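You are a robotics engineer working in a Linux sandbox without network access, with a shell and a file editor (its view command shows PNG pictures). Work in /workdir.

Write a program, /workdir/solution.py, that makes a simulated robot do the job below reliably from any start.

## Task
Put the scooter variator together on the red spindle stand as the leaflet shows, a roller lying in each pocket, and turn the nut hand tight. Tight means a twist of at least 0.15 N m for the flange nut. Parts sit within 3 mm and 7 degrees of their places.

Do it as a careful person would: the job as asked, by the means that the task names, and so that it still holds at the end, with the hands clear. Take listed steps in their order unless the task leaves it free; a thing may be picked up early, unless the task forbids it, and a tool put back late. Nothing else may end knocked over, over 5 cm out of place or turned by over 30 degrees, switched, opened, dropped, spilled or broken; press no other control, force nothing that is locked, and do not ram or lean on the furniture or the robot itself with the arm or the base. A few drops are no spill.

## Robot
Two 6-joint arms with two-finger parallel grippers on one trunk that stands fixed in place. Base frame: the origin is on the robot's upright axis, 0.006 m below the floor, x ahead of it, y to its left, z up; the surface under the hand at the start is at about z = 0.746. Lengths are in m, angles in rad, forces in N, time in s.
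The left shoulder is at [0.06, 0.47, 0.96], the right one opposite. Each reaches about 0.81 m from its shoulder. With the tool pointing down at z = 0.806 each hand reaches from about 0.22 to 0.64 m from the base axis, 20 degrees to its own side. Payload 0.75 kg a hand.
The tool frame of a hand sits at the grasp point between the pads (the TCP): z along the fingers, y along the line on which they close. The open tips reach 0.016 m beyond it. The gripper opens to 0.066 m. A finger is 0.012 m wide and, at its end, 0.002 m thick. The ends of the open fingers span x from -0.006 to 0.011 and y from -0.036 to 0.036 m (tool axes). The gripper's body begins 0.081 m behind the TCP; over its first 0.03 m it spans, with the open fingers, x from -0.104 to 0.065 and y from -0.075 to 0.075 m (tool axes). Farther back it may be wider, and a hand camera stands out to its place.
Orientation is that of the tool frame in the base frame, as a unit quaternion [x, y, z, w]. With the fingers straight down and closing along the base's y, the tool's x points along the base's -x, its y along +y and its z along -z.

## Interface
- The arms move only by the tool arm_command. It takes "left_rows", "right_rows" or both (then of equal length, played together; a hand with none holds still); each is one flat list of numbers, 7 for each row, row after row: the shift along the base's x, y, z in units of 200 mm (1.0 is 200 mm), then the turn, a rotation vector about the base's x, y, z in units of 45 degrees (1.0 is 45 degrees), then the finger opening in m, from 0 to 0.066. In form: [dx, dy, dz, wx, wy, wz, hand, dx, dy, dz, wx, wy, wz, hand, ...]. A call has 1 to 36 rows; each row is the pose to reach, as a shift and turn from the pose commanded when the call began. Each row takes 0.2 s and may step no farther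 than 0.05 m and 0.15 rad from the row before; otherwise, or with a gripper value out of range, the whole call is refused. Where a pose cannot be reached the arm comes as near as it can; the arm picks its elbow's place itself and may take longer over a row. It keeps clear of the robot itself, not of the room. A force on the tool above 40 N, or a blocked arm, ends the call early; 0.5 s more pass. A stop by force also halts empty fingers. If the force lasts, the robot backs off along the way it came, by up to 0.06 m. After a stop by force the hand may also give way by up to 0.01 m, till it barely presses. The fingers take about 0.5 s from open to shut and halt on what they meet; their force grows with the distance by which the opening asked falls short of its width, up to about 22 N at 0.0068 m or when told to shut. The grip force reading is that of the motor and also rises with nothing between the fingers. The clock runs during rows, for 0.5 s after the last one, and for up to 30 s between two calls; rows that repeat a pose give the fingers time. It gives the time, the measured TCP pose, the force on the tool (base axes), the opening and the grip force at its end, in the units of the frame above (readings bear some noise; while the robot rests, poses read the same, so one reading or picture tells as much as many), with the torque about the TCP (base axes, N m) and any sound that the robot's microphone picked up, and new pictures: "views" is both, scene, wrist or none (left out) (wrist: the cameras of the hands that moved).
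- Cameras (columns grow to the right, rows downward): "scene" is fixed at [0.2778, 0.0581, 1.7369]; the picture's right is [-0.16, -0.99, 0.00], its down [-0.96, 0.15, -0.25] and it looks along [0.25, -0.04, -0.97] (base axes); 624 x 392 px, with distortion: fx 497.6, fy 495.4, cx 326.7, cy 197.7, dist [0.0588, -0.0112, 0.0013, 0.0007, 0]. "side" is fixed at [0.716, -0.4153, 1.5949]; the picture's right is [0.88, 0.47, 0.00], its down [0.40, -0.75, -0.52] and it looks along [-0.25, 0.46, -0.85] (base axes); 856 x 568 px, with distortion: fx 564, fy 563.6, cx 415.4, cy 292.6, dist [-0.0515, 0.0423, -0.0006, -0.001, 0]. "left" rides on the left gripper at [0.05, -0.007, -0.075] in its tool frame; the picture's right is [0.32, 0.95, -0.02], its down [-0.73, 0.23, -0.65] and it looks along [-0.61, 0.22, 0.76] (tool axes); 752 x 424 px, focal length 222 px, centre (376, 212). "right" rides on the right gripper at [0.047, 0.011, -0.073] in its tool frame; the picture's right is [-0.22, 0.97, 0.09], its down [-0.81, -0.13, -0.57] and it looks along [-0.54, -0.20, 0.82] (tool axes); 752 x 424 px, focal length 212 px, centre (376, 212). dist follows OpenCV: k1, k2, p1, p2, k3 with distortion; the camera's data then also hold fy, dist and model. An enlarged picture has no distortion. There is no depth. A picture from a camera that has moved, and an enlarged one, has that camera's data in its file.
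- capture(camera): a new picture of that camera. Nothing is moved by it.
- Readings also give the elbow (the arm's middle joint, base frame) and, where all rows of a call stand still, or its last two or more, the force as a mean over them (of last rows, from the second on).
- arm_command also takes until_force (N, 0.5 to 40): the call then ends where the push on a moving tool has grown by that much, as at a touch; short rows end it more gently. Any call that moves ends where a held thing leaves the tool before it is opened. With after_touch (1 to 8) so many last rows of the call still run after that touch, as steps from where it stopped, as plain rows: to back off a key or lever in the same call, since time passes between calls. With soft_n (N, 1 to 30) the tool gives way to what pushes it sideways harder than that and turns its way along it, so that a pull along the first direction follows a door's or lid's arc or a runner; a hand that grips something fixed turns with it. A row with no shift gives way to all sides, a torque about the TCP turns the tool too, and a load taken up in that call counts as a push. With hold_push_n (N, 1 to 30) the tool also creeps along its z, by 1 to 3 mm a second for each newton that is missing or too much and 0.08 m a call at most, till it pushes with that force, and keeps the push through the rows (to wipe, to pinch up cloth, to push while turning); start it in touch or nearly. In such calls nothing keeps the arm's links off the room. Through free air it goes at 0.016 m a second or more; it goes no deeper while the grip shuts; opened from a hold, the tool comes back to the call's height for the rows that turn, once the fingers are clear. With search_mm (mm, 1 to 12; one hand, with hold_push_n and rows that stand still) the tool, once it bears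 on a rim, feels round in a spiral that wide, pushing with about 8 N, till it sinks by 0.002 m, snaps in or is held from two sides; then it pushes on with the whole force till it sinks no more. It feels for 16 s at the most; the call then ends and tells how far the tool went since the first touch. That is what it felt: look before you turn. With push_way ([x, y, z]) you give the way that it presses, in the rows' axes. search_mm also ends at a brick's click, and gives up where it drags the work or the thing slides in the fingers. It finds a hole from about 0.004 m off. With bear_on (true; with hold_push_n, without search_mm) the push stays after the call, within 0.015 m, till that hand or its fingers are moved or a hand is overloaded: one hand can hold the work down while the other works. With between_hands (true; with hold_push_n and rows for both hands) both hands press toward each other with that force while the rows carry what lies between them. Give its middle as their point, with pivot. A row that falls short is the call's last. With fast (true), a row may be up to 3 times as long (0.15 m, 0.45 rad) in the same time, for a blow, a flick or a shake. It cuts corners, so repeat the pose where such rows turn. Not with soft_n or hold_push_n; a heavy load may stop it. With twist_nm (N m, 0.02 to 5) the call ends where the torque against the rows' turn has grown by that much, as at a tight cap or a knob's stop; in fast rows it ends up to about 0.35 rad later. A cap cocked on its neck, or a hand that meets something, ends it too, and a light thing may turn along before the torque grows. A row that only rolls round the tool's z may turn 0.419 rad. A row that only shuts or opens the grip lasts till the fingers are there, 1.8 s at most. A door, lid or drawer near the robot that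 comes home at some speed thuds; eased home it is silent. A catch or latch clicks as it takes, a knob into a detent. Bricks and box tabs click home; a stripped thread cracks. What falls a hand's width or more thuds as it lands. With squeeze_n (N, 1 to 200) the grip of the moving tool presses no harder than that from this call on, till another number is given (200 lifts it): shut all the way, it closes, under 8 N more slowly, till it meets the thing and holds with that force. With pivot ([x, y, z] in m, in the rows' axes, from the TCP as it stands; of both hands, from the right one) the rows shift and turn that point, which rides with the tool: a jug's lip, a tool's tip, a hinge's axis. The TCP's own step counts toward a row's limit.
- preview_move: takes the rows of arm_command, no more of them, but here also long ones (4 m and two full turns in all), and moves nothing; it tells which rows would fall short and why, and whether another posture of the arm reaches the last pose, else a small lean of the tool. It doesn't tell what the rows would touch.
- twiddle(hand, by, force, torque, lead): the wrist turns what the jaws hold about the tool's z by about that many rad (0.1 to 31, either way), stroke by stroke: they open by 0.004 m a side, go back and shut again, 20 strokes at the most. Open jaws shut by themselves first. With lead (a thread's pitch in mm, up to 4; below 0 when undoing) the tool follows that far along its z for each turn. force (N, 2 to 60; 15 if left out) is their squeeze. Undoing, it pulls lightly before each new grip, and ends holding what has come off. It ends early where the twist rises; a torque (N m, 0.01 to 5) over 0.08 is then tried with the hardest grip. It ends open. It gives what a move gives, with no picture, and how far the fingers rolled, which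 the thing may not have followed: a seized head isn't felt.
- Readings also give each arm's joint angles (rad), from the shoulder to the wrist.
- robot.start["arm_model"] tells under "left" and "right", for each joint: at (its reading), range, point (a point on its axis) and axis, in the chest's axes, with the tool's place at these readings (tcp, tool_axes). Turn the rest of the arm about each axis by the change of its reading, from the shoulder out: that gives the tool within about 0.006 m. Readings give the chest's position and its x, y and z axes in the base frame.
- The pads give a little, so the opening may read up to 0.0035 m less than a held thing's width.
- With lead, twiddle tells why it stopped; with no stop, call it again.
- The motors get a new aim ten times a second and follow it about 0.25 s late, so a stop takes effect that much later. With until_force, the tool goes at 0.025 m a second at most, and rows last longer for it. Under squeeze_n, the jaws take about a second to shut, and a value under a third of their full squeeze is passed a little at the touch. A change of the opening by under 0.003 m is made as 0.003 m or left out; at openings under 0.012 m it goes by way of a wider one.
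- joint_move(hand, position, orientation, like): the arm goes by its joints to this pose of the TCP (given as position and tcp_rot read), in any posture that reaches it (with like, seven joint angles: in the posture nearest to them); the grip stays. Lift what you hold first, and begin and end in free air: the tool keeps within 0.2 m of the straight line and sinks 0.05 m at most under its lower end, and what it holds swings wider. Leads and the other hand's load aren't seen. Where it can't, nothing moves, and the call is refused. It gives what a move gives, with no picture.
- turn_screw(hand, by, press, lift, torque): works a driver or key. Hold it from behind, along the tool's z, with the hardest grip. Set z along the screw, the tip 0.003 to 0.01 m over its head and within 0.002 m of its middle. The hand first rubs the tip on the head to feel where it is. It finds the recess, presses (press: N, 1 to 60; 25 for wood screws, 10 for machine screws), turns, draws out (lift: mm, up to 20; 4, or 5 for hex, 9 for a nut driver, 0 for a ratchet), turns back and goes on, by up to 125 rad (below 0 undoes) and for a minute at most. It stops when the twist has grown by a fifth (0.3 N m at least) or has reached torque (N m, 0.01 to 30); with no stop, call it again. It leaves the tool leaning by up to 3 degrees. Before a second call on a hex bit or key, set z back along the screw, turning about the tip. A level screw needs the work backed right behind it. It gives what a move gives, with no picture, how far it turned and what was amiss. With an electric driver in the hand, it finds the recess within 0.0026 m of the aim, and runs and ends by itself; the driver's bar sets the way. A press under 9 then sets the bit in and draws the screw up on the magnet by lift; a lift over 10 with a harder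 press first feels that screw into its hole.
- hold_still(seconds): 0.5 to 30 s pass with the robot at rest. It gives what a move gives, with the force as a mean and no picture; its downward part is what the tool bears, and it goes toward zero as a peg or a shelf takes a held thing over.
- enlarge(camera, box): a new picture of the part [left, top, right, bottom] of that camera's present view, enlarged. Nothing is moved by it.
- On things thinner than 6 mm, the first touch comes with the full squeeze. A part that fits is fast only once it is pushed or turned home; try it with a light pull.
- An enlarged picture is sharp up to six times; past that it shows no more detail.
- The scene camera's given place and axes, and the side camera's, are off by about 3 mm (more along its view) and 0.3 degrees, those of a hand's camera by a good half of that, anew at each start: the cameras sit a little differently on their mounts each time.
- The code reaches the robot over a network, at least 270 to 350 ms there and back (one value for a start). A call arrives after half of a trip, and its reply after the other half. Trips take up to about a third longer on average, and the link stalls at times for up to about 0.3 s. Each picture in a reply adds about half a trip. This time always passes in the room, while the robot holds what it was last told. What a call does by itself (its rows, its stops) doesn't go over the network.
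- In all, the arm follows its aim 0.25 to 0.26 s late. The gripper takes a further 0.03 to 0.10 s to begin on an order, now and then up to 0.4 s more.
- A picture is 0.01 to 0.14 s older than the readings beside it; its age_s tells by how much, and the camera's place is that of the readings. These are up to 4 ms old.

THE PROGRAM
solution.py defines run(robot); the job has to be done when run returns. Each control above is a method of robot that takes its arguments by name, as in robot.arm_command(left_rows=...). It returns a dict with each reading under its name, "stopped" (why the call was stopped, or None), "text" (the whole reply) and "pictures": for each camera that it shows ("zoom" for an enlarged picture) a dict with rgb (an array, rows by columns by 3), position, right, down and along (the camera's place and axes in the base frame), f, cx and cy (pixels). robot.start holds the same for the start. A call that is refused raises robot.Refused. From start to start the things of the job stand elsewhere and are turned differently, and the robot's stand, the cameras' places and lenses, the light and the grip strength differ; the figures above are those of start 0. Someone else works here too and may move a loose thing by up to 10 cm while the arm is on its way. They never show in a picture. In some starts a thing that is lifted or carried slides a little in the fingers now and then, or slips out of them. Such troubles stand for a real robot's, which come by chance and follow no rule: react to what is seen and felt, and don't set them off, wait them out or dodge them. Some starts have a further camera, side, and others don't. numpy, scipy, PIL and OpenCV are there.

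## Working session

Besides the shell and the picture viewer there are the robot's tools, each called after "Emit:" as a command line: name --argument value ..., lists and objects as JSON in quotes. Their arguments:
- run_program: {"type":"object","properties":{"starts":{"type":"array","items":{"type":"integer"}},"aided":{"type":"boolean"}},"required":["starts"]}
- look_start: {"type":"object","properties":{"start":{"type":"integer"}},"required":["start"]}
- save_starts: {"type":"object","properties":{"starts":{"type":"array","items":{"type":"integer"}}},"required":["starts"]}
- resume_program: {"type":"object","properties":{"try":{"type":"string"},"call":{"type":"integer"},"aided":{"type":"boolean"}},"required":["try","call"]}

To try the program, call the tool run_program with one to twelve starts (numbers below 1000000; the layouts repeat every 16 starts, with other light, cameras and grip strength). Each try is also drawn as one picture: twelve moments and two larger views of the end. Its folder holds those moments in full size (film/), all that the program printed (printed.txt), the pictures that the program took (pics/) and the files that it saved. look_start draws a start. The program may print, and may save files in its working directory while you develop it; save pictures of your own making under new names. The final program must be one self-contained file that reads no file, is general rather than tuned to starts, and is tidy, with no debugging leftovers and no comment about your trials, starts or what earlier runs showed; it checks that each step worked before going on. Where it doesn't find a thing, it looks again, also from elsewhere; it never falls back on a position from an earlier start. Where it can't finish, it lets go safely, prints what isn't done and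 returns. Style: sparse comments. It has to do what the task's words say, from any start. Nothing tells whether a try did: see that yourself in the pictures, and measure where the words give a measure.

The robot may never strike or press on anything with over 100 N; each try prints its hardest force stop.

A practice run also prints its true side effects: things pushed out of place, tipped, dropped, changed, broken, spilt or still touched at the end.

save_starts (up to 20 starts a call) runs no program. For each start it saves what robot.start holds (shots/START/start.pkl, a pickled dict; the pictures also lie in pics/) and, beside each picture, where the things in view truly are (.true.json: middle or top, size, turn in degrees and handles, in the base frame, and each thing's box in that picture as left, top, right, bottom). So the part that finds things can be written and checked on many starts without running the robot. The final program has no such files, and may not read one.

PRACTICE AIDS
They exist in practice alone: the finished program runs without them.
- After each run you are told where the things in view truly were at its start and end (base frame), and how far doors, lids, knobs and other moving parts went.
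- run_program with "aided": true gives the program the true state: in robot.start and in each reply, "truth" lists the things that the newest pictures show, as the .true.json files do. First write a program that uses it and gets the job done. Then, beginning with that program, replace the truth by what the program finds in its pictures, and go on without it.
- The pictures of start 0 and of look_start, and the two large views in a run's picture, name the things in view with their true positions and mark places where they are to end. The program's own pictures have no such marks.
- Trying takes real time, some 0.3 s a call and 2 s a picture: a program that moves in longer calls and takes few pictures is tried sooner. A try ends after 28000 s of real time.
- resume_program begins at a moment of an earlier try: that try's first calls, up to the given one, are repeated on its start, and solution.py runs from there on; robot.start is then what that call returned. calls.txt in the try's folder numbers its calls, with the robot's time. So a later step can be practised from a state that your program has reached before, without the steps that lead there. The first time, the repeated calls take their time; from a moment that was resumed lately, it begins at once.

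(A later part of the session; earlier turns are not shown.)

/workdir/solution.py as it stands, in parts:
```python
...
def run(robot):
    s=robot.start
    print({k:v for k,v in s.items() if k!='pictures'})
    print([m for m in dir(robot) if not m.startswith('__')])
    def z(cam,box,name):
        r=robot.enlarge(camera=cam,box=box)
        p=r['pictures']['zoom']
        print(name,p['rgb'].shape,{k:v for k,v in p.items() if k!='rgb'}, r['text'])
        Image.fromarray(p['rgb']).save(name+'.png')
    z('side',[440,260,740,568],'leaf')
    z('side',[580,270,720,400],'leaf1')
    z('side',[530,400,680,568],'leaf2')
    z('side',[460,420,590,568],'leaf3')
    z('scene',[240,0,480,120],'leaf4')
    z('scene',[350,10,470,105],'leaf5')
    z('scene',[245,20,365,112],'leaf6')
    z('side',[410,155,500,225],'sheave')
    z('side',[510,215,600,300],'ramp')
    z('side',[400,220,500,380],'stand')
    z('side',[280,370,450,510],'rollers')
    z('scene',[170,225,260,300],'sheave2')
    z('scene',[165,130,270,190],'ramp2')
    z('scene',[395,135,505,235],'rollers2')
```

View /workdir/runs/002_start0/leaf1.png

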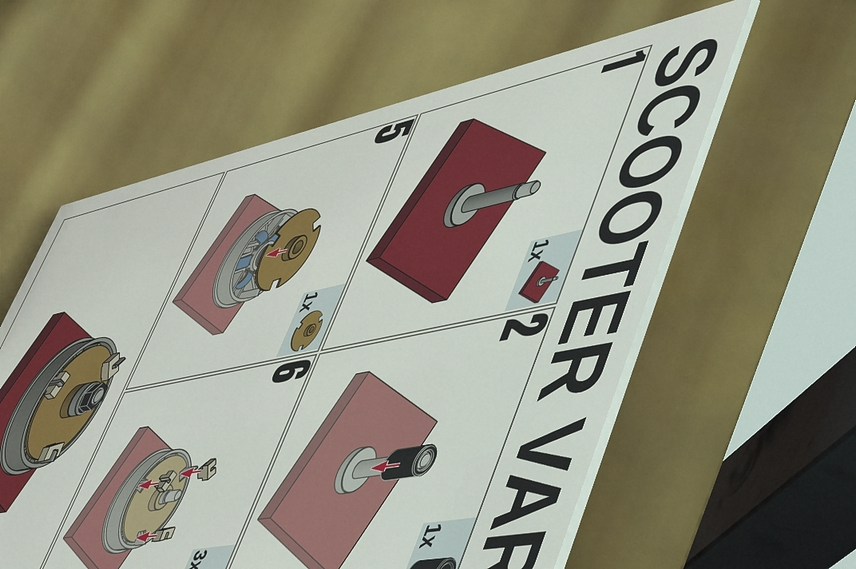

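View /workdir/runs/002_start0/leaf2.png

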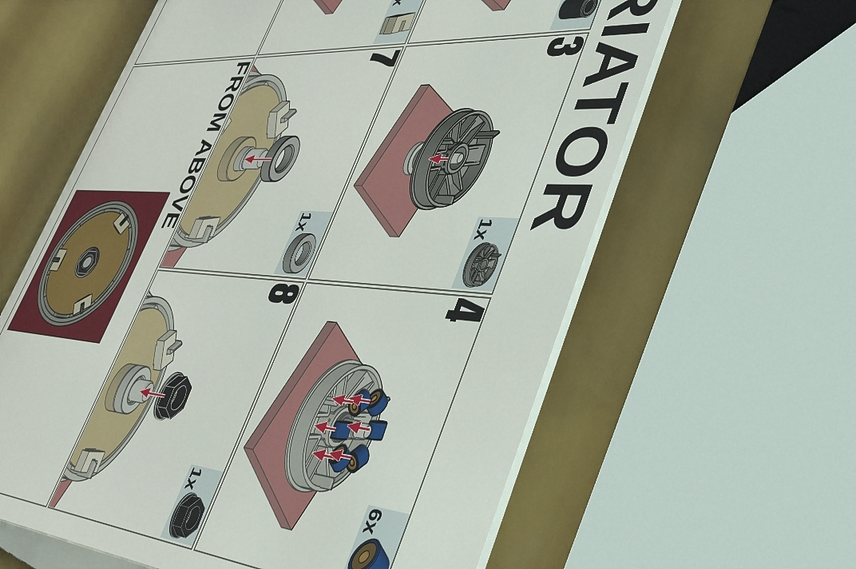

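View /workdir/runs/002_start0/leaf5.png

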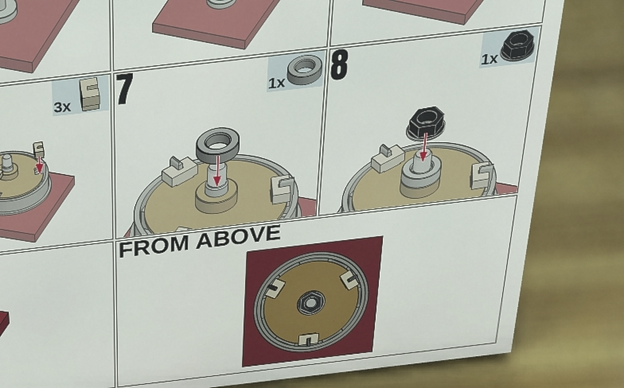

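View /workdir/runs/002_start0/leaf6.png

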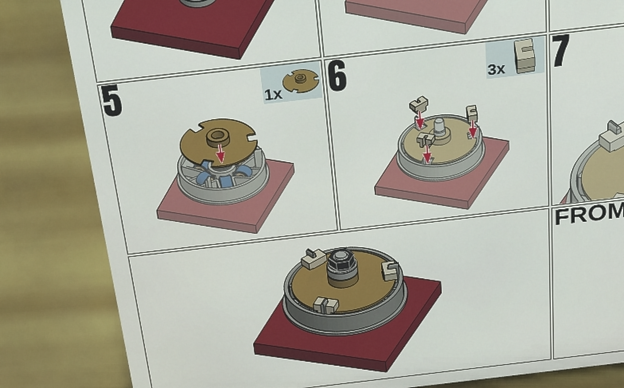

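View /workdir/runs/002_start0/sheave.png

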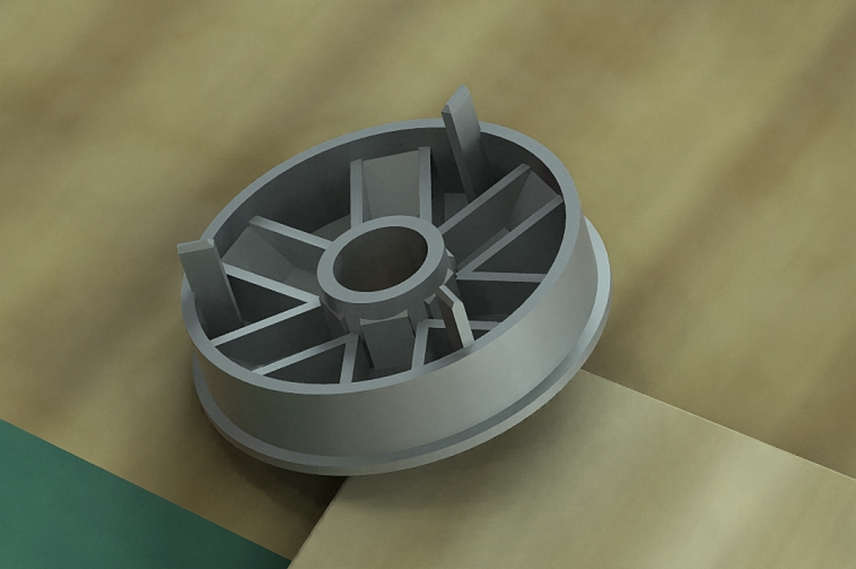

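View /workdir/runs/002_start0/ramp.png

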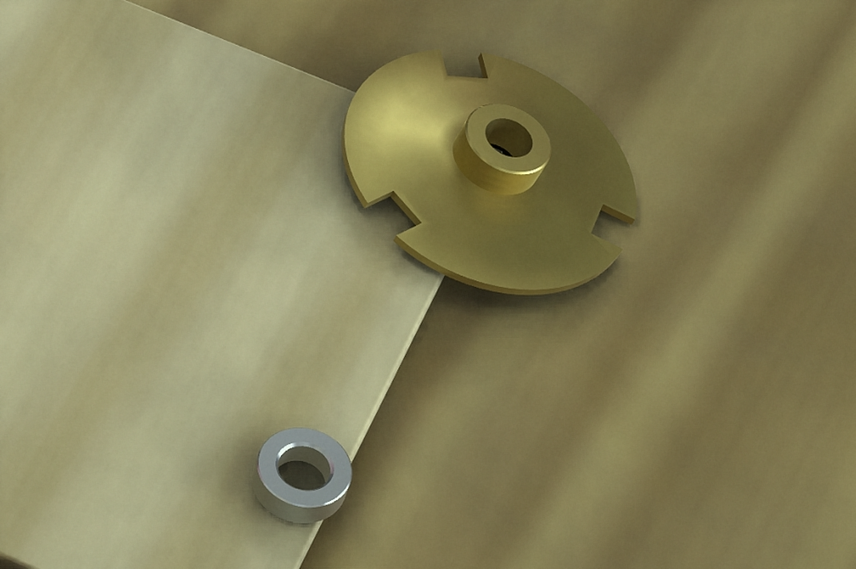

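View /workdir/runs/002_start0/stand.png

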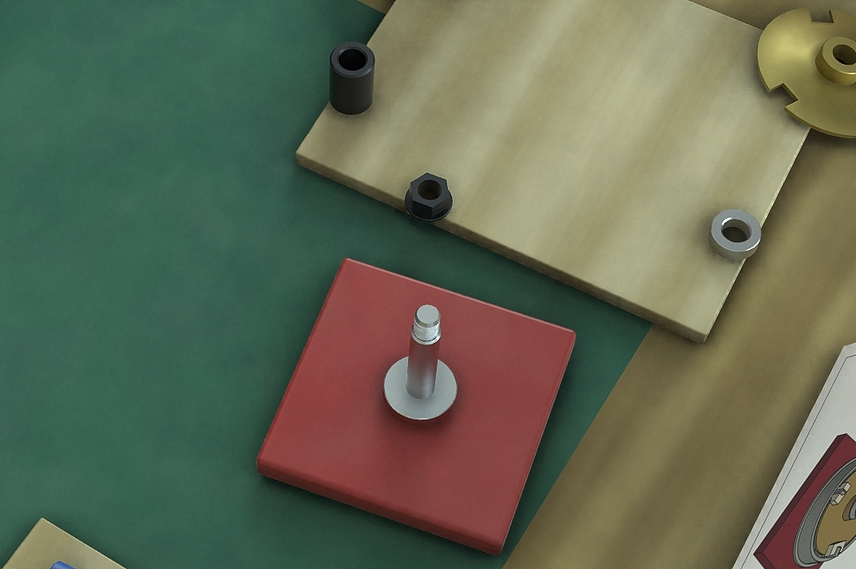

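View /workdir/runs/002_start0/rollers.png

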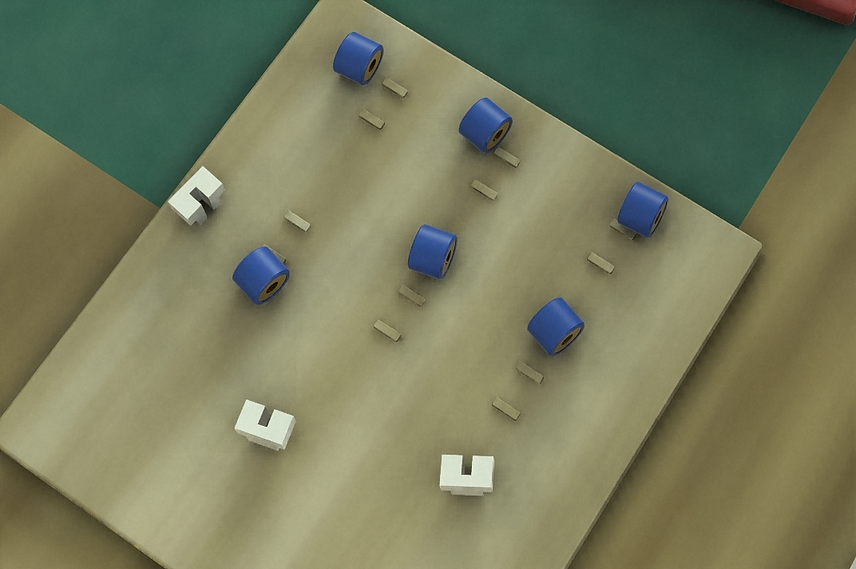

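```bash
cd /workdir; cat > survey.py <<'E'
import pickle,json,glob,numpy as np,cv2
ims=[]
for s in range(16):
    d=pickle.load(open(f'shots/{s}/start.pkl','rb'))
    T={}
    for f in sorted(glob.glob(f'shots/{s}/pics/*.true.json')):
        for t in json.load(open(f))['things']:
            T[(t['name'],tuple(t['centre']))]=t
    print('==',s,list(d['pictures']), d['pictures']['scene']['rgb'].shape, d['pictures']['scene']['position'], d['pictures']['scene']['f'],d['left_position'],d['right_position'],d['chest position'],d['pictures']['left']['rgb'].shape,d['pictures']['left']['f'],d['pictures']['right']['f'])
    for k in sorted(T):
        t=T[k]; print('   ',t['name'],t['centre'],t['size'],t['yaw'],t['tilt'],t['foot_top_z'])
    im=cv2.resize(d['pictures']['scene']['rgb'],(624,392)); cv2.putText(im,str(s),(5,25),0,1,(255,255,0),2); ims.append(im)
for k in range(3):
    g=ims[k*6:k*6+6]
    while len(g)<6:g.append(np.zeros_like(ims[0]))
    cv2.imwrite(f'pics/scenes{k}.png',np.vstack([np.hstack(g[i:i+2]) for i in (0,2,4)])[...,::-1])
E
python3 survey.py > survey.txt; grep == survey.txt; grep -v -e roller -e slide\  survey.txt | grep -v ==| sort -s -k1,2
```

```text
== 0 ['scene', 'right', 'left', 'side'] (392, 624, 3) [0.2778 0.0581 1.7369] 497.6 [0.2834, 0.054, 1.0421] [0.3561, -0.2168, 1.0435] [0.0, 0.0001, 0.96] (424, 752, 3) 221.7 211.7
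== 1 ['scene', 'right', 'left', 'side'] (392, 624, 3) [0.2678 0.1559 1.7631] 466.2 [0.3217, 0.145, 1.0484] [0.3091, -0.1713, 1.0628] [0.0003, 0.0002, 0.9602] (424, 752, 3) 243.9 216.0
== 2 ['scene', 'right', 'left', 'side'] (392, 624, 3) [0.6796 0.0429 1.7713] 484.2 [0.2696, 0.104, 1.0774] [0.329, -0.1246, 0.9932] [0.0003, 0.0001, 0.9601] (424, 752, 3) 226.5 214.3
== 3 ['scene', 'right', 'left', 'side'] (392, 624, 3) [0.7722 0.1244 1.7293] 492.5 [0.4073, 0.2379, 0.9719] [0.3374, -0.1009, 1.0305] [0.0001, -0.0001, 0.96] (424, 752, 3) 256.3 251.3
== 4 ['scene', 'right', 'left', 'side'] (392, 624, 3) [0.2559 0.0568 1.7656] 501.4 [0.3418, 0.0864, 1.0149] [0.3313, -0.2548, 1.0782] [0.0002, 0.0003, 0.96] (424, 752, 3) 228.6 251.8
== 5 ['scene', 'right', 'left', 'side'] (392, 624, 3) [0.3397 0.1449 1.7788] 476.9 [0.3311, 0.1213, 0.991] [0.3762, -0.178, 0.9974] [0.0001, 0.0002, 0.96] (424, 752, 3) 241.9 238.0
== 6 ['scene', 'right', 'left', 'side'] (392, 624, 3) [ 0.2137 -0.0578  1.7417] 482.8 [0.3419, 0.0847, 0.9979] [0.4557, -0.3869, 1.045] [-0.0001, -0.0001, 0.9601] (424, 752, 3) 220.1 227.5
== 7 ['scene', 'right', 'left', 'side'] (392, 624, 3) [ 0.8372 -0.3839  1.5054] 441.4 [0.306, 0.1772, 1.081] [0.3873, -0.1528, 0.958] [0.0001, 0.0, 0.9599] (424, 752, 3) 208.4 237.3
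== 8 ['scene', 'right', 'left', 'side'] (392, 624, 3) [0.7374 0.043  1.7134] 524.2 [0.3219, 0.1447, 1.0515] [0.2706, -0.0995, 1.063] [-0.0, -0.0, 0.96] (424, 752, 3) 225.6 246.5
== 9 ['scene', 'right', 'left', 'side'] (392, 624, 3) [0.2874 0.2133 1.755 ] 529.4 [0.3197, 0.1502, 1.0654] [0.324, -0.1378, 0.9906] [0.0, -0.0, 0.96] (424, 752, 3) 221.7 222.6
== 10 ['scene', 'right', 'left', 'side'] (392, 624, 3) [ 0.4917 -0.0021  1.7925] 453.3 [0.3393, 0.0952, 1.0447] [0.3945, -0.2271, 1.037] [0.0002, 0.0002, 0.96] (424, 752, 3) 226.0 243.8
== 11 ['scene', 'right', 'left', 'side'] (392, 624, 3) [0.2722 0.025  1.7748] 478.3 [0.272, 0.097, 1.0549] [0.3502, -0.2271, 1.0252] [0.0001, -0.0001, 0.9601] (424, 752, 3) 211.5 230.8
== 12 ['scene', 'right', 'left', 'side'] (392, 624, 3) [0.6261 0.005  1.7538] 505.5 [0.3873, 0.1512, 0.9686] [0.3677, -0.1973, 1.0407] [0.0, 0.0, 0.9601] (424, 752, 3) 220.0 221.8
== 13 ['scene', 'right', 'left', 'side'] (392, 624, 3) [ 0.034  -0.3855  1.5765] 448.0 [0.3459, 0.064, 0.9944] [0.3733, -0.3569, 1.0264] [0.0, -0.0002, 0.9602] (424, 752, 3) 243.4 240.0
== 14 ['scene', 'right', 'left', 'side'] (392, 624, 3) [0.1654 0.0721 1.7538] 519.0 [0.325, 0.1373, 1.0159] [0.4049, -0.1922, 0.9764] [-0.0, 0.0001, 0.9601] (424, 752, 3) 237.4 253.5
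== 15 ['scene', 'right', 'left', 'side'] (392, 624, 3) [0.1975 0.2731 1.738 ] 499.3 [0.3558, 0.2182, 1.0009] [0.3913, -0.1418, 0.9745] [-0.0, -0.0001, 0.96] (424, 752, 3) 223.9 255.5
    drive boss [0.444, 0.138, 0.773] [0.023, 0.023, 0.033] -46.0 0 [0.756, 0.789]
    drive boss [0.585, 0.181, 0.762] [0.023, 0.023, 0.033] -77.0 0 [0.745, 0.778]
    drive boss [0.519, 0.186, 0.767] [0.023, 0.023, 0.034] -87.0 0 [0.75, 0.784]
    drive boss [0.634, 0.226, 0.759] [0.023, 0.023, 0.034] -8.0 0 [0.742, 0.776]
    drive boss [0.519, 0.041, 0.756] [0.022, 0.022, 0.033] 158.0 90 [0.742, 0.771]
    drive boss [0.599, 0.202, 0.771] [0.023, 0.023, 0.033] -170.0 0 [0.754, 0.788]
    drive boss [0.645, 0.033, 0.772] [0.022, 0.022, 0.033] -63.0 0 [0.756, 0.788]
    drive boss [0.507, 0.369, 0.767] [0.023, 0.023, 0.034] 63.0 0 [0.75, 0.784]
    drive boss [0.482, 0.164, 0.762] [0.024, 0.024, 0.035] -121.0 0 [0.744, 0.779]
    drive boss [0.655, 0.166, 0.776] [0.024, 0.024, 0.035] 28.0 0 [0.758, 0.793]
    drive boss [0.569, 0.146, 0.766] [0.023, 0.023, 0.034] 126.0 0 [0.749, 0.783]
    drive boss [0.451, 0.125, 0.772] [0.023, 0.023, 0.033] 37.0 0 [0.755, 0.788]
    drive boss [0.427, 0.17, 0.758] [0.023, 0.023, 0.034] -68.0 0 [0.741, 0.775]
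    drive boss [0.559, 0.122, 0.762] [0.024, 0.024, 0.034] 76.0 0 [0.745, 0.779]
    drive boss [0.692, 0.318, 0.754] [0.023, 0.023, 0.034] 87.0 0 [0.737, 0.771]
    drive boss [0.403, 0.271, 0.752] [0.023, 0.023, 0.034] -103.0 0 [0.735, 0.769]
    flange nut [0.508, 0.1, 0.761] [0.024, 0.024, 0.011] 154.0 0 [0.756, 0.767]
    flange nut [0.494, 0.211, 0.75] [0.024, 0.024, 0.011] -76.0 0 [0.745, 0.756]
    flange nut [0.637, 0.234, 0.755] [0.024, 0.024, 0.011] 53.0 0 [0.75, 0.761]
    flange nut [0.537, 0.237, 0.748] [0.024, 0.024, 0.011] -7.0 0 [0.742, 0.753]
    flange nut [0.465, 0.097, 0.761] [0.023, 0.023, 0.011] 143.0 0 [0.756, 0.767]
    flange nut [0.548, 0.217, 0.76] [0.024, 0.024, 0.011] 144.0 0 [0.754, 0.766]
    flange nut [0.631, 0.101, 0.761] [0.023, 0.023, 0.011] 112.0 0 [0.756, 0.766]
    flange nut [0.492, 0.287, 0.756] [0.024, 0.024, 0.011] 151.0 0 [0.75, 0.761]
    flange nut [0.547, 0.204, 0.75] [0.025, 0.025, 0.011] -80.0 0 [0.744, 0.756]
    flange nut [0.529, 0.193, 0.764] [0.025, 0.025, 0.012] 161.0 0 [0.758, 0.77]
    flange nut [0.641, 0.174, 0.755] [0.024, 0.024, 0.011] 74.0 0 [0.749, 0.76]
    flange nut [0.627, 0.184, 0.761] [0.023, 0.023, 0.011] 10.0 0 [0.755, 0.766]
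    flange nut [0.55, 0.134, 0.746] [0.024, 0.024, 0.011] 90.0 0 [0.741, 0.752]
    flange nut [0.609, 0.081, 0.751] [0.025, 0.025, 0.011] -43.0 0 [0.745, 0.756]
    flange nut [0.625, 0.371, 0.753] [0.024, 0.024, 0.011] -83.0 0 [0.747, 0.758]
    flange nut [0.64, 0.35, 0.75] [0.024, 0.024, 0.011] 37.0 0 [0.745, 0.756]
    ramp plate [0.658, 0.276, 0.76] [0.085, 0.084, 0.015] 92.0 10 [0.743, 0.778]
    ramp plate [0.577, 0.303, 0.752] [0.085, 0.084, 0.015] 129.0 0 [0.745, 0.76]
    ramp plate [0.645, 0.316, 0.757] [0.086, 0.086, 0.016] 122.0 0 [0.75, 0.765]
    ramp plate [0.645, 0.375, 0.749] [0.085, 0.084, 0.015] -150.0 12 [0.729, 0.768]
    ramp plate [0.698, 0.215, 0.762] [0.083, 0.083, 0.015] 90.0 6 [0.749, 0.776]
    ramp plate [0.683, 0.316, 0.762] [0.085, 0.084, 0.015] -146.0 0 [0.754, 0.77]
    ramp plate [0.718, 0.216, 0.762] [0.083, 0.082, 0.015] 175.0 4 [0.751, 0.774]
    ramp plate [0.626, 0.407, 0.757] [0.086, 0.085, 0.015] -87.0 5 [0.744, 0.77]
    ramp plate [0.611, 0.345, 0.752] [0.088, 0.087, 0.016] -97.0 2 [0.743, 0.762]
    ramp plate [0.674, 0.326, 0.766] [0.088, 0.087, 0.016] -143.0 0 [0.758, 0.774]
    ramp plate [0.653, 0.341, 0.753] [0.086, 0.085, 0.015] 136.0 7 [0.738, 0.767]
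    ramp plate [0.617, 0.321, 0.76] [0.083, 0.083, 0.015] -67.0 10 [0.742, 0.777]
    ramp plate [0.667, 0.283, 0.748] [0.085, 0.085, 0.015] -87.0 3 [0.738, 0.758]
    ramp plate [0.561, 0.24, 0.753] [0.087, 0.087, 0.016] -150.0 0 [0.745, 0.761]
    ramp plate [0.584, 0.304, 0.755] [0.087, 0.086, 0.016] 95.0 0 [0.747, 0.763]
    ramp plate [0.536, 0.422, 0.753] [0.086, 0.086, 0.016] -153.0 0 [0.745, 0.76]
    sheave board [0.539, 0.294, 0.738] [0.189, 0.232, 0.01] -102.0 0 [0.733, 0.742]
    sheave board [0.564, 0.164, 0.751] [0.198, 0.247, 0.011] -111.0 0 [0.745, 0.756]
    sheave board [0.545, 0.219, 0.736] [0.2, 0.235, 0.01] -94.0 0 [0.731, 0.741]
    sheave board [0.503, 0.153, 0.74] [0.204, 0.242, 0.01] -81.0 0 [0.735, 0.745]
    sliding sheave [0.422, 0.268, 0.776] [0.103, 0.103, 0.045] 57.0 19 [0.731, 0.82]
    sliding sheave [0.41, 0.323, 0.763] [0.103, 0.103, 0.045] 12.0 17 [0.723, 0.803]
    sliding sheave [0.448, 0.314, 0.773] [0.105, 0.105, 0.046] -58.0 0 [0.75, 0.795]
    sliding sheave [0.458, 0.371, 0.765] [0.103, 0.103, 0.045] 40.0 0 [0.742, 0.787]
    sliding sheave [0.43, 0.259, 0.769] [0.101, 0.101, 0.044] 16.0 8 [0.738, 0.801]
    sliding sheave [0.467, 0.365, 0.77] [0.103, 0.103, 0.045] 178.0 12 [0.733, 0.806]
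    sliding sheave [0.504, 0.244, 0.777] [0.101, 0.101, 0.044] 108.0 0 [0.756, 0.799]
    sliding sheave [0.367, 0.389, 0.767] [0.104, 0.104, 0.045] 58.0 14 [0.729, 0.805]
    sliding sheave [0.443, 0.29, 0.768] [0.107, 0.107, 0.047] 100.0 0 [0.744, 0.791]
    sliding sheave [0.515, 0.377, 0.782] [0.107, 0.107, 0.047] -107.0 0 [0.758, 0.805]
    sliding sheave [0.446, 0.359, 0.764] [0.104, 0.104, 0.045] -123.0 6 [0.734, 0.794]
    sliding sheave [0.407, 0.26, 0.777] [0.101, 0.101, 0.044] 68.0 0 [0.755, 0.799]
    sliding sheave [0.498, 0.282, 0.763] [0.104, 0.104, 0.045] -36.0 0 [0.741, 0.786]
    sliding sheave [0.412, 0.183, 0.768] [0.106, 0.106, 0.046] -153.0 0 [0.745, 0.791]
    sliding sheave [0.447, 0.404, 0.764] [0.105, 0.105, 0.046] 25.0 15 [0.725, 0.804]
    sliding sheave [0.397, 0.412, 0.768] [0.105, 0.105, 0.046] -91.0 0 [0.745, 0.79]
    spacer [0.415, 0.053, 0.749] [0.026, 0.026, 0.009] 118.0 0 [0.745, 0.754]
    spacer [0.429, 0.226, 0.749] [0.025, 0.025, 0.009] -5.0 0 [0.745, 0.753]
    spacer [0.449, 0.271, 0.747] [0.025, 0.025, 0.009] -14.0 0 [0.742, 0.751]
    spacer [0.454, 0.218, 0.745] [0.025, 0.025, 0.009] -68.0 0 [0.741, 0.75]
    spacer [0.478, 0.247, 0.763] [0.026, 0.026, 0.009] -22.0 0 [0.758, 0.767]
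    spacer [0.488, 0.155, 0.76] [0.024, 0.024, 0.008] -28.0 0 [0.756, 0.764]
    spacer [0.523, 0.29, 0.76] [0.024, 0.024, 0.008] 66.0 0 [0.755, 0.764]
    spacer [0.547, 0.3, 0.749] [0.025, 0.025, 0.009] -164.0 0 [0.745, 0.753]
    spacer [0.549, 0.244, 0.749] [0.026, 0.026, 0.009] -123.0 0 [0.744, 0.753]
    spacer [0.557, 0.325, 0.755] [0.025, 0.025, 0.009] 57.0 0 [0.75, 0.759]
    spacer [0.582, 0.374, 0.752] [0.025, 0.025, 0.009] 156.0 0 [0.747, 0.756]
    spacer [0.583, 0.224, 0.753] [0.025, 0.025, 0.009] 132.0 0 [0.749, 0.758]
    spacer [0.606, 0.127, 0.749] [0.025, 0.025, 0.009] -35.0 34 [0.736, 0.763]
    spacer [0.609, 0.241, 0.76] [0.024, 0.024, 0.008] -151.0 0 [0.756, 0.764]
    spacer [0.618, 0.157, 0.759] [0.025, 0.025, 0.009] 138.0 0 [0.754, 0.763]
    spacer [0.65, 0.152, 0.76] [0.025, 0.025, 0.009] 145.0 0 [0.756, 0.764]
    spindle stand [0.554, -0.003, 0.791] [0.119, 0.119, 0.092] 8.0 0 [0.746, 0.837]
    spindle stand [0.502, 0.022, 0.781] [0.12, 0.12, 0.092] -9.0 0 [0.735, 0.827]
    spindle stand [0.487, 0.023, 0.785] [0.121, 0.121, 0.093] -85.0 0 [0.739, 0.832]
    spindle stand [0.513, 0.083, 0.779] [0.12, 0.12, 0.092] -177.0 0 [0.733, 0.825]
    spindle stand [0.462, -0.038, 0.79] [0.117, 0.117, 0.09] -104.0 0 [0.745, 0.835]
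    spindle stand [0.543, 0.04, 0.79] [0.12, 0.12, 0.092] 179.0 0 [0.744, 0.836]
    spindle stand [0.53, -0.048, 0.791] [0.116, 0.116, 0.089] 96.0 0 [0.746, 0.835]
    spindle stand [0.492, 0.101, 0.787] [0.12, 0.12, 0.092] 122.0 0 [0.741, 0.833]
    spindle stand [0.501, 0.046, 0.782] [0.124, 0.124, 0.095] 2.0 0 [0.735, 0.83]
    spindle stand [0.539, 0.053, 0.797] [0.124, 0.124, 0.095] 157.0 0 [0.749, 0.844]
    spindle stand [0.539, 0.017, 0.786] [0.121, 0.121, 0.093] -84.0 0 [0.74, 0.833]
    spindle stand [0.444, -0.03, 0.79] [0.117, 0.117, 0.09] -156.0 0 [0.745, 0.835]
    spindle stand [0.504, 0.0, 0.777] [0.12, 0.12, 0.092] -83.0 0 [0.731, 0.823]
    spindle stand [0.489, -0.088, 0.783] [0.123, 0.123, 0.094] -55.0 0 [0.735, 0.83]
    spindle stand [0.493, 0.07, 0.784] [0.122, 0.122, 0.093] 158.0 0 [0.737, 0.83]
    spindle stand [0.532, 0.127, 0.782] [0.121, 0.121, 0.093] -56.0 0 [0.735, 0.828]
```

View /workdir/pics/scenes0.png

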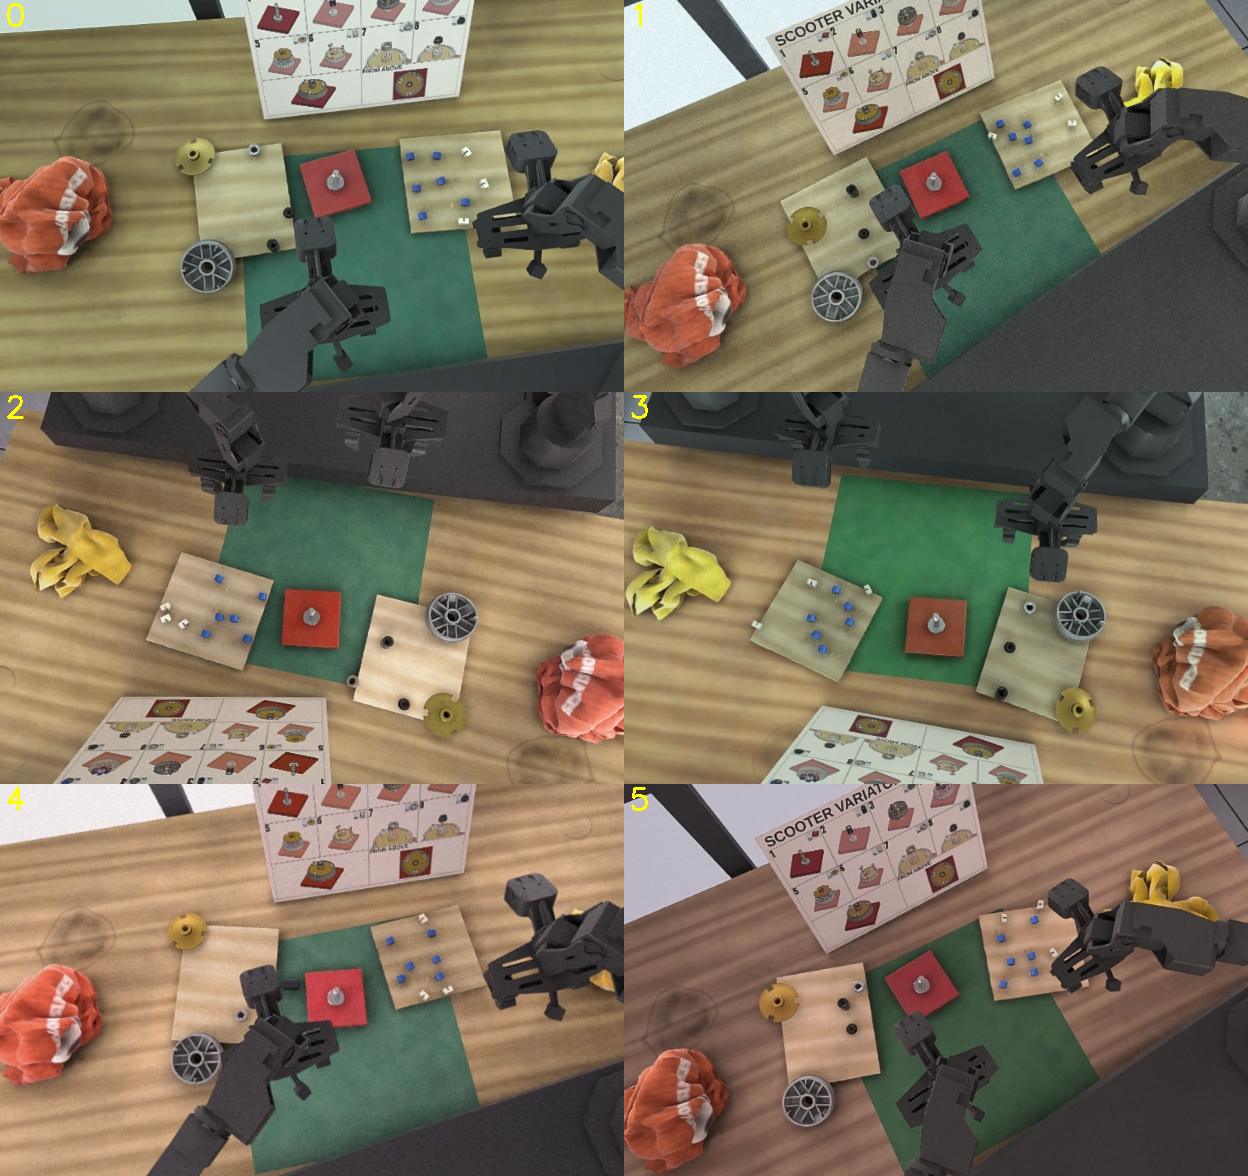

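View /workdir/pics/scenes1.png

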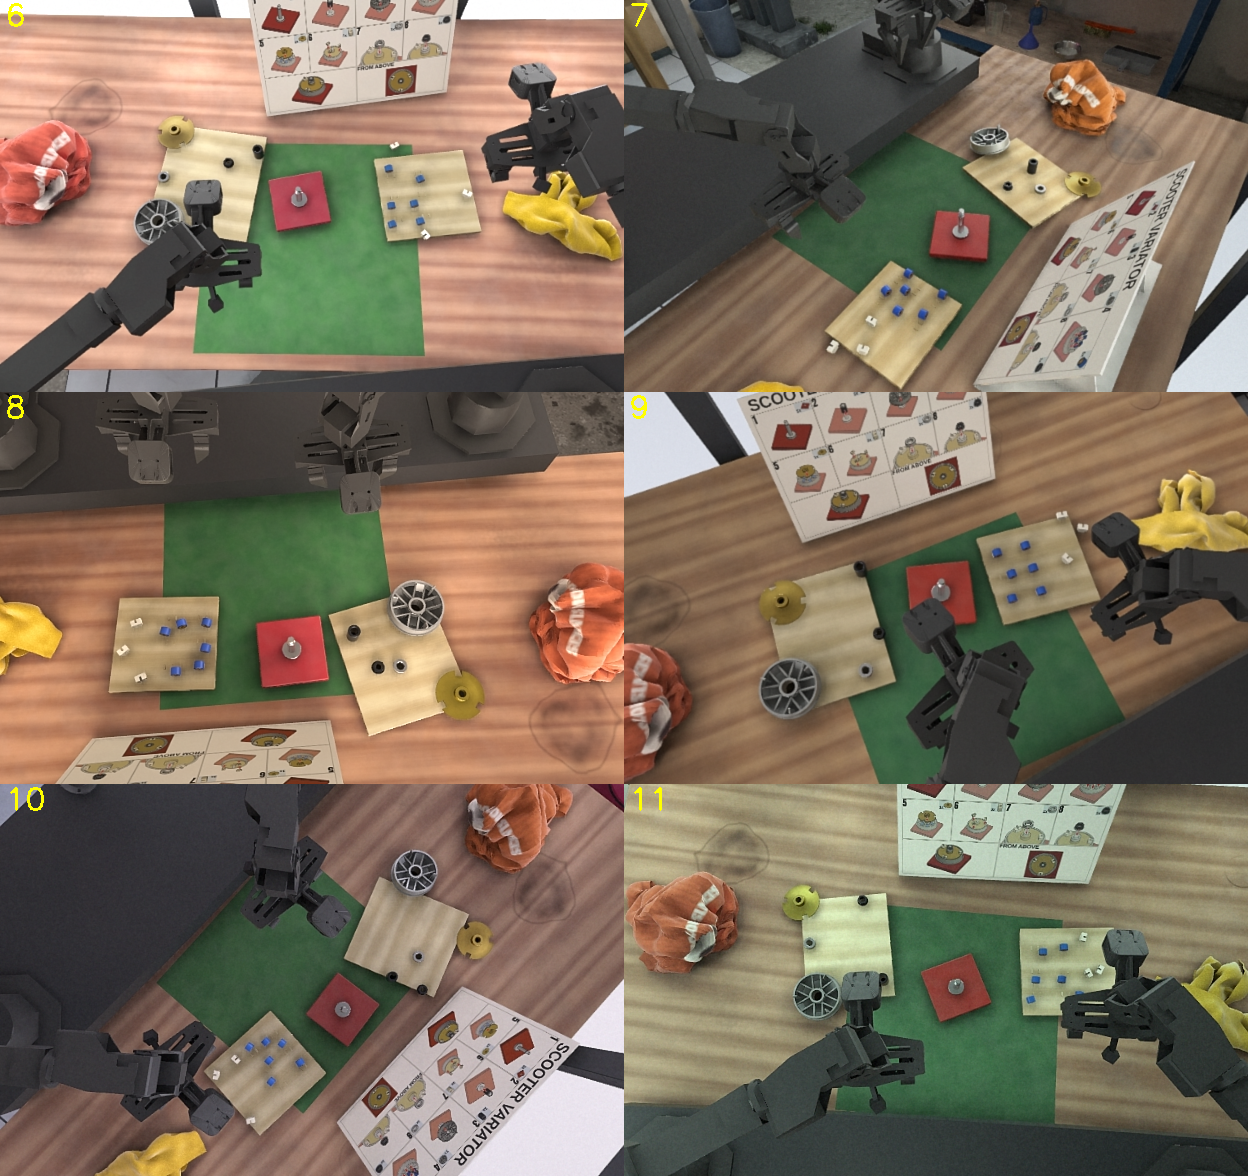

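View /workdir/pics/scenes2.png

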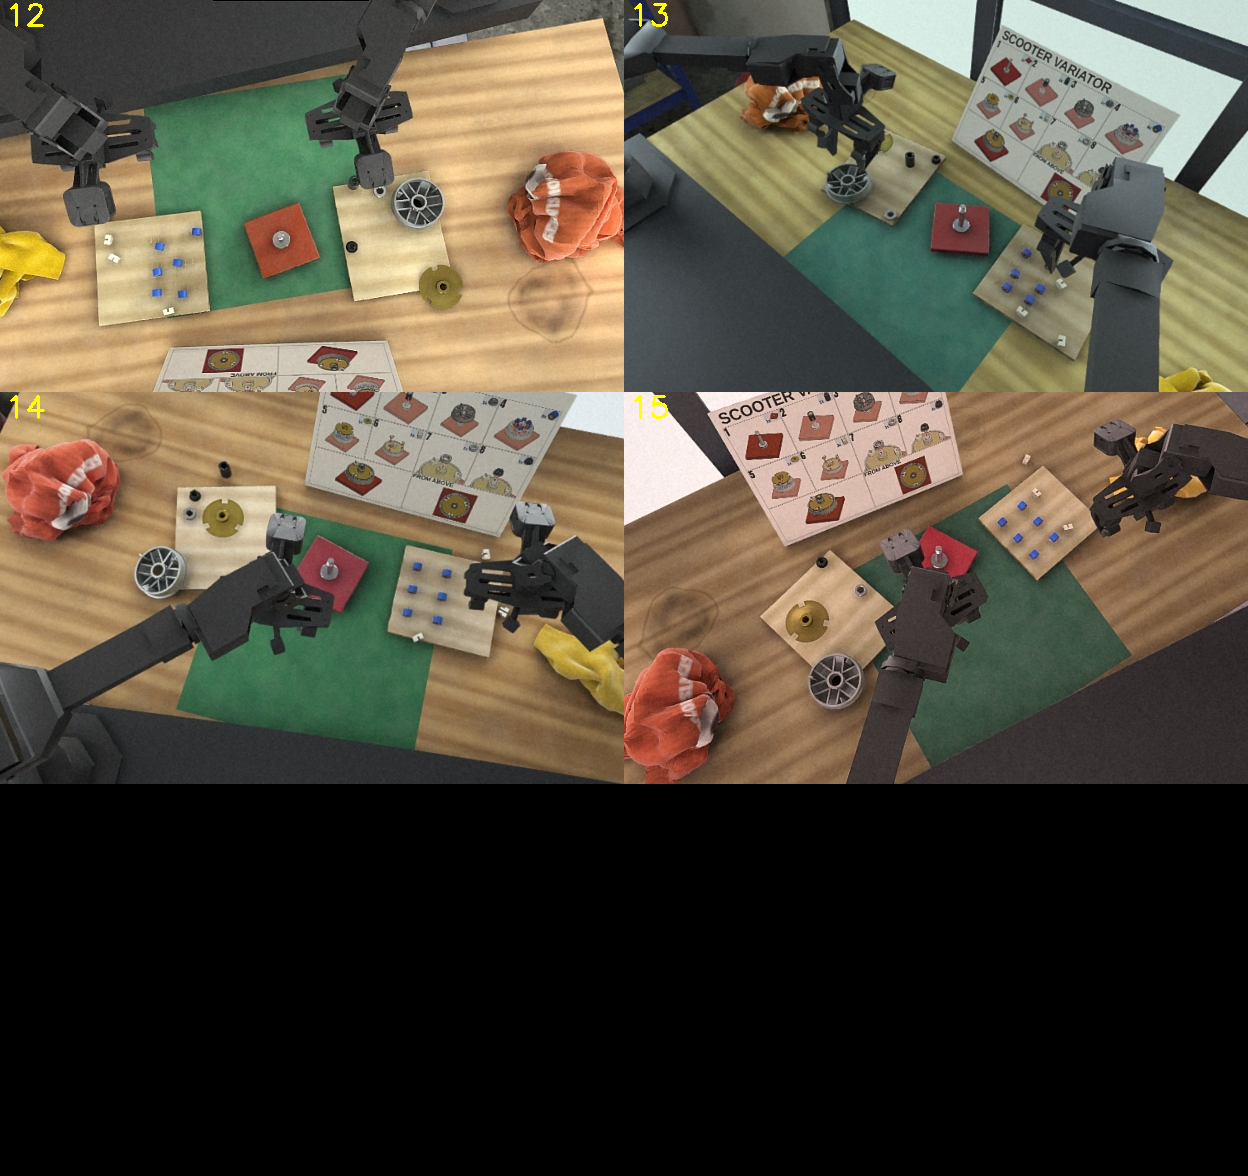

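```bash
cd /workdir; grep -e == -e slide\  survey.txt | cut -c1-90 | sed 's/\[.scene.*//' | awk '/==/{printf "\n%s ", $2; next}{printf "| %s %s %s %s %s ", $3,$4,$5,$9,$10}'; echo; grep -e == -e "blue" survey.txt | awk '/==/{printf "\n%s ", $2; next}{printf "| %s%s%s %s %s ", $3,$4,$5,$9,$10}'; echo; python3 -c "
import pickle
for s in range(16):
    d=pickle.load(open(f'shots/{s}/start.pkl','rb'))
    p=d['pictures']['side']; print(s,p['position'],p['along'],p['f'],p['rgb'].shape)
"
```

```text
0 | [0.435, -0.24, 0.763] -12.0 0 | [0.504, -0.299, 0.763] 100.0 0 | [0.576, -0.279, 0.763] 116.0 0 
1 | [0.446, -0.318, 0.753] -35.0 0 | [0.514, -0.331, 0.753] 10.0 0 | [0.522, -0.15, 0.753] 126.0 0 
2 | [0.507, -0.288, 0.756] 35.0 0 | [0.532, -0.281, 0.756] 35.0 0 | [0.538, -0.242, 0.756] 48.0 0 
3 | [0.454, -0.188, 0.75] -12.0 0 | [0.455, -0.069, 0.75] -57.0 0 | [0.558, -0.279, 0.75] 162.0 0 
4 | [0.406, -0.259, 0.763] 7.0 0 | [0.411, -0.209, 0.763] 118.0 0 | [0.566, -0.268, 0.763] 102.0 0 
5 | [0.448, -0.242, 0.762] 88.0 0 | [0.553, -0.284, 0.762] 50.0 0 | [0.573, -0.197, 0.762] -127.0 0 
6 | [0.431, -0.302, 0.763] 123.0 0 | [0.513, -0.404, 0.763] -32.0 0 | [0.641, -0.269, 0.753] 23.0 0 
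7 | [0.468, -0.237, 0.748] -167.0 0 | [0.491, -0.164, 0.758] 99.0 0 | [0.517, -0.21, 0.758] 113.0 0 
8 | [0.421, -0.24, 0.753] -164.0 0 | [0.472, -0.263, 0.753] -143.0 0 | [0.525, -0.23, 0.753] 19.0 0 
9 | [0.479, -0.198, 0.767] -77.0 0 | [0.522, -0.266, 0.757] -36.0 0 | [0.562, -0.241, 0.767] -19.0 0 
10 | [0.431, -0.281, 0.758] -144.0 0 | [0.439, -0.227, 0.758] 92.0 0 | [0.555, -0.299, 0.758] -35.0 0 
11 | [0.488, -0.307, 0.763] 120.0 0 | [0.496, -0.33, 0.763] 64.0 0 | [0.566, -0.296, 0.763] -102.0 0 
12 | [0.422, -0.331, 0.749] -111.0 0 | [0.461, -0.326, 0.749] -42.0 0 | [0.587, -0.242, 0.749] -179.0 0 
13 | [0.407, -0.381, 0.753] 117.0 0 | [0.408, -0.296, 0.753] -5.0 0 | [0.508, -0.323, 0.753] -21.0 0 
14 | [0.384, -0.116, 0.755] -147.0 0 | [0.463, -0.28, 0.742] 47.0 90 | [0.577, -0.241, 0.745] 102.0 0 
15 | [0.479, -0.151, 0.753] -13.0 0 | [0.58, -0.131, 0.753] -75.0 0 | [0.668, -0.156, 0.744] 35.0 90 

0 | [0.458,-0.163,0.764] 92.0 90 | [0.472,-0.254,0.764] -107.0 90 | [0.516,-0.163,0.764] -102.0 90 | [0.524,-0.216,0.764] 99.0 90 | [0.578,-0.218,0.764] 70.0 90 | [0.585,-0.164,0.764] 91.0 90 
1 | [0.412,-0.201,0.754] -91.0 90 | [0.421,-0.147,0.754] -96.0 90 | [0.468,-0.214,0.754] -110.0 90 | [0.495,-0.188,0.754] -114.0 90 | [0.5,-0.233,0.754] 91.0 90 | [0.536,-0.183,0.754] -101.0 90 
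2 | [0.43,-0.188,0.757] 72.0 90 | [0.456,-0.087,0.757] -92.0 90 | [0.513,-0.14,0.757] 92.0 90 | [0.514,-0.171,0.757] 83.0 90 | [0.55,-0.105,0.757] 76.0 90 | [0.553,-0.193,0.757] 80.0 90 
3 | [0.463,-0.136,0.751] 86.0 90 | [0.496,-0.104,0.751] 70.0 90 | [0.528,-0.095,0.751] -105.0 90 | [0.531,-0.174,0.751] -91.0 90 | [0.564,-0.157,0.751] -126.0 90 | [0.591,-0.138,0.751] 85.0 90 
4 | [0.438,-0.254,0.764] -79.0 90 | [0.458,-0.179,0.764] -101.0 90 | [0.474,-0.262,0.764] -87.0 90 | [0.478,-0.205,0.764] -90.0 90 | [0.53,-0.273,0.764] -106.0 90 | [0.542,-0.185,0.764] -90.0 90 
5 | [0.434,-0.182,0.763] -114.0 90 | [0.449,-0.11,0.762] -136.0 90 | [0.467,-0.199,0.762] 73.0 90 | [0.482,-0.154,0.762] 55.0 90 | [0.532,-0.253,0.762] 74.0 90 | [0.537,-0.167,0.762] 71.0 90 
6 | [0.46,-0.237,0.764] 101.0 90 | [0.461,-0.297,0.764] 99.0 90 | [0.501,-0.29,0.764] 97.0 90 | [0.501,-0.241,0.764] 91.0 90 | [0.555,-0.312,0.764] 106.0 90 | [0.585,-0.247,0.764] 93.0 90 
7 | [0.467,-0.102,0.759] 79.0 90 | [0.474,-0.046,0.759] 94.0 90 | [0.495,-0.078,0.759] 86.0 90 | [0.513,-0.119,0.759] 94.0 90 | [0.554,-0.095,0.759] 102.0 90 | [0.556,-0.04,0.759] 102.0 90 
8 | [0.43,-0.157,0.754] 105.0 90 | [0.432,-0.111,0.754] -106.0 90 | [0.442,-0.188,0.754] 73.0 90 | [0.481,-0.114,0.754] 73.0 90 | [0.512,-0.126,0.755] 86.0 90 | [0.52,-0.169,0.754] 88.0 90 
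9 | [0.449,-0.119,0.768] -104.0 90 | [0.463,-0.063,0.768] -104.0 90 | [0.496,-0.131,0.768] -104.0 90 | [0.506,-0.088,0.768] 78.0 90 | [0.543,-0.143,0.768] -104.0 90 | [0.557,-0.086,0.768] -104.0 90 
10 | [0.442,-0.188,0.759] -83.0 90 | [0.461,-0.154,0.759] -93.0 90 | [0.491,-0.132,0.759] -83.0 90 | [0.495,-0.179,0.759] -90.0 90 | [0.531,-0.209,0.759] -87.0 90 | [0.549,-0.135,0.759] -104.0 90 
11 | [0.425,-0.188,0.764] -71.0 90 | [0.441,-0.289,0.764] -97.0 90 | [0.468,-0.198,0.764] -94.0 90 | [0.472,-0.252,0.764] -98.0 90 | [0.53,-0.212,0.764] -89.0 90 | [0.542,-0.256,0.764] -87.0 90 
12 | [0.448,-0.161,0.75] 74.0 90 | [0.459,-0.237,0.75] 69.0 90 | [0.499,-0.209,0.75] 71.0 90 | [0.508,-0.251,0.75] 87.0 90 | [0.547,-0.259,0.75] -97.0 90 | [0.562,-0.212,0.75] 84.0 90 
13 | [0.433,-0.246,0.754] 88.0 90 | [0.439,-0.294,0.754] 94.0 90 | [0.469,-0.241,0.754] 111.0 90 | [0.472,-0.297,0.754] 92.0 90 | [0.524,-0.233,0.754] 82.0 90 | [0.531,-0.284,0.754] -89.0 90 
14 | [0.424,-0.152,0.756] -97.0 90 | [0.431,-0.093,0.756] -97.0 90 | [0.473,-0.158,0.756] -97.0 90 | [0.48,-0.099,0.756] -97.0 90 | [0.522,-0.164,0.756] -97.0 90 | [0.529,-0.105,0.756] -97.0 90 
15 | [0.458,-0.059,0.754] -75.0 90 | [0.473,-0.115,0.754] -75.0 90 | [0.505,-0.046,0.754] -75.0 90 | [0.52,-0.103,0.754] -75.0 90 | [0.553,-0.033,0.754] -75.0 90 | [0.568,-0.09,0.754] 105.0 90 
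0 [ 0.716  -0.4153  1.5949] [-0.2486  0.462  -0.8513] 564.0 (568, 856, 3)
1 [0.8982 0.3717 1.562 ] [-0.517  -0.3615 -0.7759] 630.4 (568, 856, 3)
2 [ 0.2536 -0.436   1.6216] [ 0.3212  0.4891 -0.8109] 574.8 (568, 856, 3)
3 [ 0.2649 -0.4866  1.5358] [ 0.2681  0.6059 -0.749 ] 556.2 (568, 856, 3)
4 [ 0.6077 -0.6855  1.426 ] [-0.1881  0.7029 -0.6859] 617.0 (568, 856, 3)
5 [ 0.3125 -0.7172  1.2415] [ 0.1925  0.8656 -0.4623] 663.3 (568, 856, 3)
6 [ 0.1175 -0.986   1.5976] [ 0.362   0.7193 -0.593 ] 723.0 (568, 856, 3)
7 [ 0.0159 -0.6595  1.7428] [ 0.3664  0.6105 -0.7022] 730.2 (568, 856, 3)
8 [ 0.2464 -0.5041  1.5355] [ 0.2687  0.6048 -0.7497] 592.9 (568, 856, 3)
9 [ 0.9247 -0.1918  1.6135] [-0.4406  0.3216 -0.8381] 668.8 (568, 856, 3)
10 [-0.1203 -0.9309  1.3244] [ 0.5068  0.773  -0.3818] 723.0 (568, 856, 3)
11 [ 0.8986 -0.4715  1.4643] [-0.4614  0.5241 -0.7159] 611.0 (568, 856, 3)
12 [0.2903 0.8114 1.1265] [ 0.2429 -0.9013 -0.3587] 737.5 (568, 856, 3)
13 [ 0.7745 -0.4454  1.5765] [-0.384   0.4279 -0.8182] 569.8 (568, 856, 3)
14 [ 0.1645 -0.7205  1.0757] [ 0.3565  0.8948 -0.2687] 682.9 (568, 856, 3)
15 [-0.0106  0.8042  1.2337] [ 0.567  -0.6791 -0.4662] 730.2 (568, 856, 3)
```

Emit:
save_starts --starts '[16,18,20,32,36,52,100,1000,1001,1002,1003,54321,99999,777777]'

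```text
shots/16: start.pkl, pics/000_scene.true.json, pics/000_right.true.json, pics/000_left.true.json, pics/000_side.true.json
shots/18: start.pkl, pics/000_scene.true.json, pics/000_right.true.json, pics/000_left.true.json, pics/000_side.true.json
shots/20: start.pkl, pics/000_scene.true.json, pics/000_right.true.json, pics/000_left.true.json, pics/000_side.true.json
shots/32: start.pkl, pics/000_scene.true.json, pics/000_right.true.json, pics/000_left.true.json, pics/000_side.true.json
shots/36: start.pkl, pics/000_scene.true.json, pics/000_right.true.json, pics/000_left.true.json, pics/000_side.true.json
shots/52: start.pkl, pics/000_scene.true.json, pics/000_right.true.json, pics/000_left.true.json, pics/000_side.true.json
shots/100: start.pkl, pics/000_scene.true.json, pics/000_right.true.json, pics/000_left.true.json, pics/000_side.true.json
shots/1000: start.pkl, pics/000_scene.true.json, pics/000_right.true.json, pics/000_left.true.json, pics/000_side.true.json
shots/1001: start.pkl, pics/000_scene.true.json, pics/000_right.true.json, pics/000_left.true.json, pics/000_side.true.json
shots/1002: start.pkl, pics/000_scene.true.json, pics/000_right.true.json, pics/000_left.true.json, pics/000_side.true.json
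shots/1003: start.pkl, pics/000_scene.true.json, pics/000_right.true.json, pics/000_left.true.json, pics/000_side.true.json
shots/54321: start.pkl, pics/000_scene.true.json, pics/000_right.true.json, pics/000_left.true.json, pics/000_side.true.json
shots/99999: start.pkl, pics/000_scene.true.json, pics/000_right.true.json, pics/000_left.true.json, pics/000_side.true.json
shots/777777: start.pkl, pics/000_scene.true.json, pics/000_right.true.json, pics/000_left.true.json, pics/000_side.true.json
```

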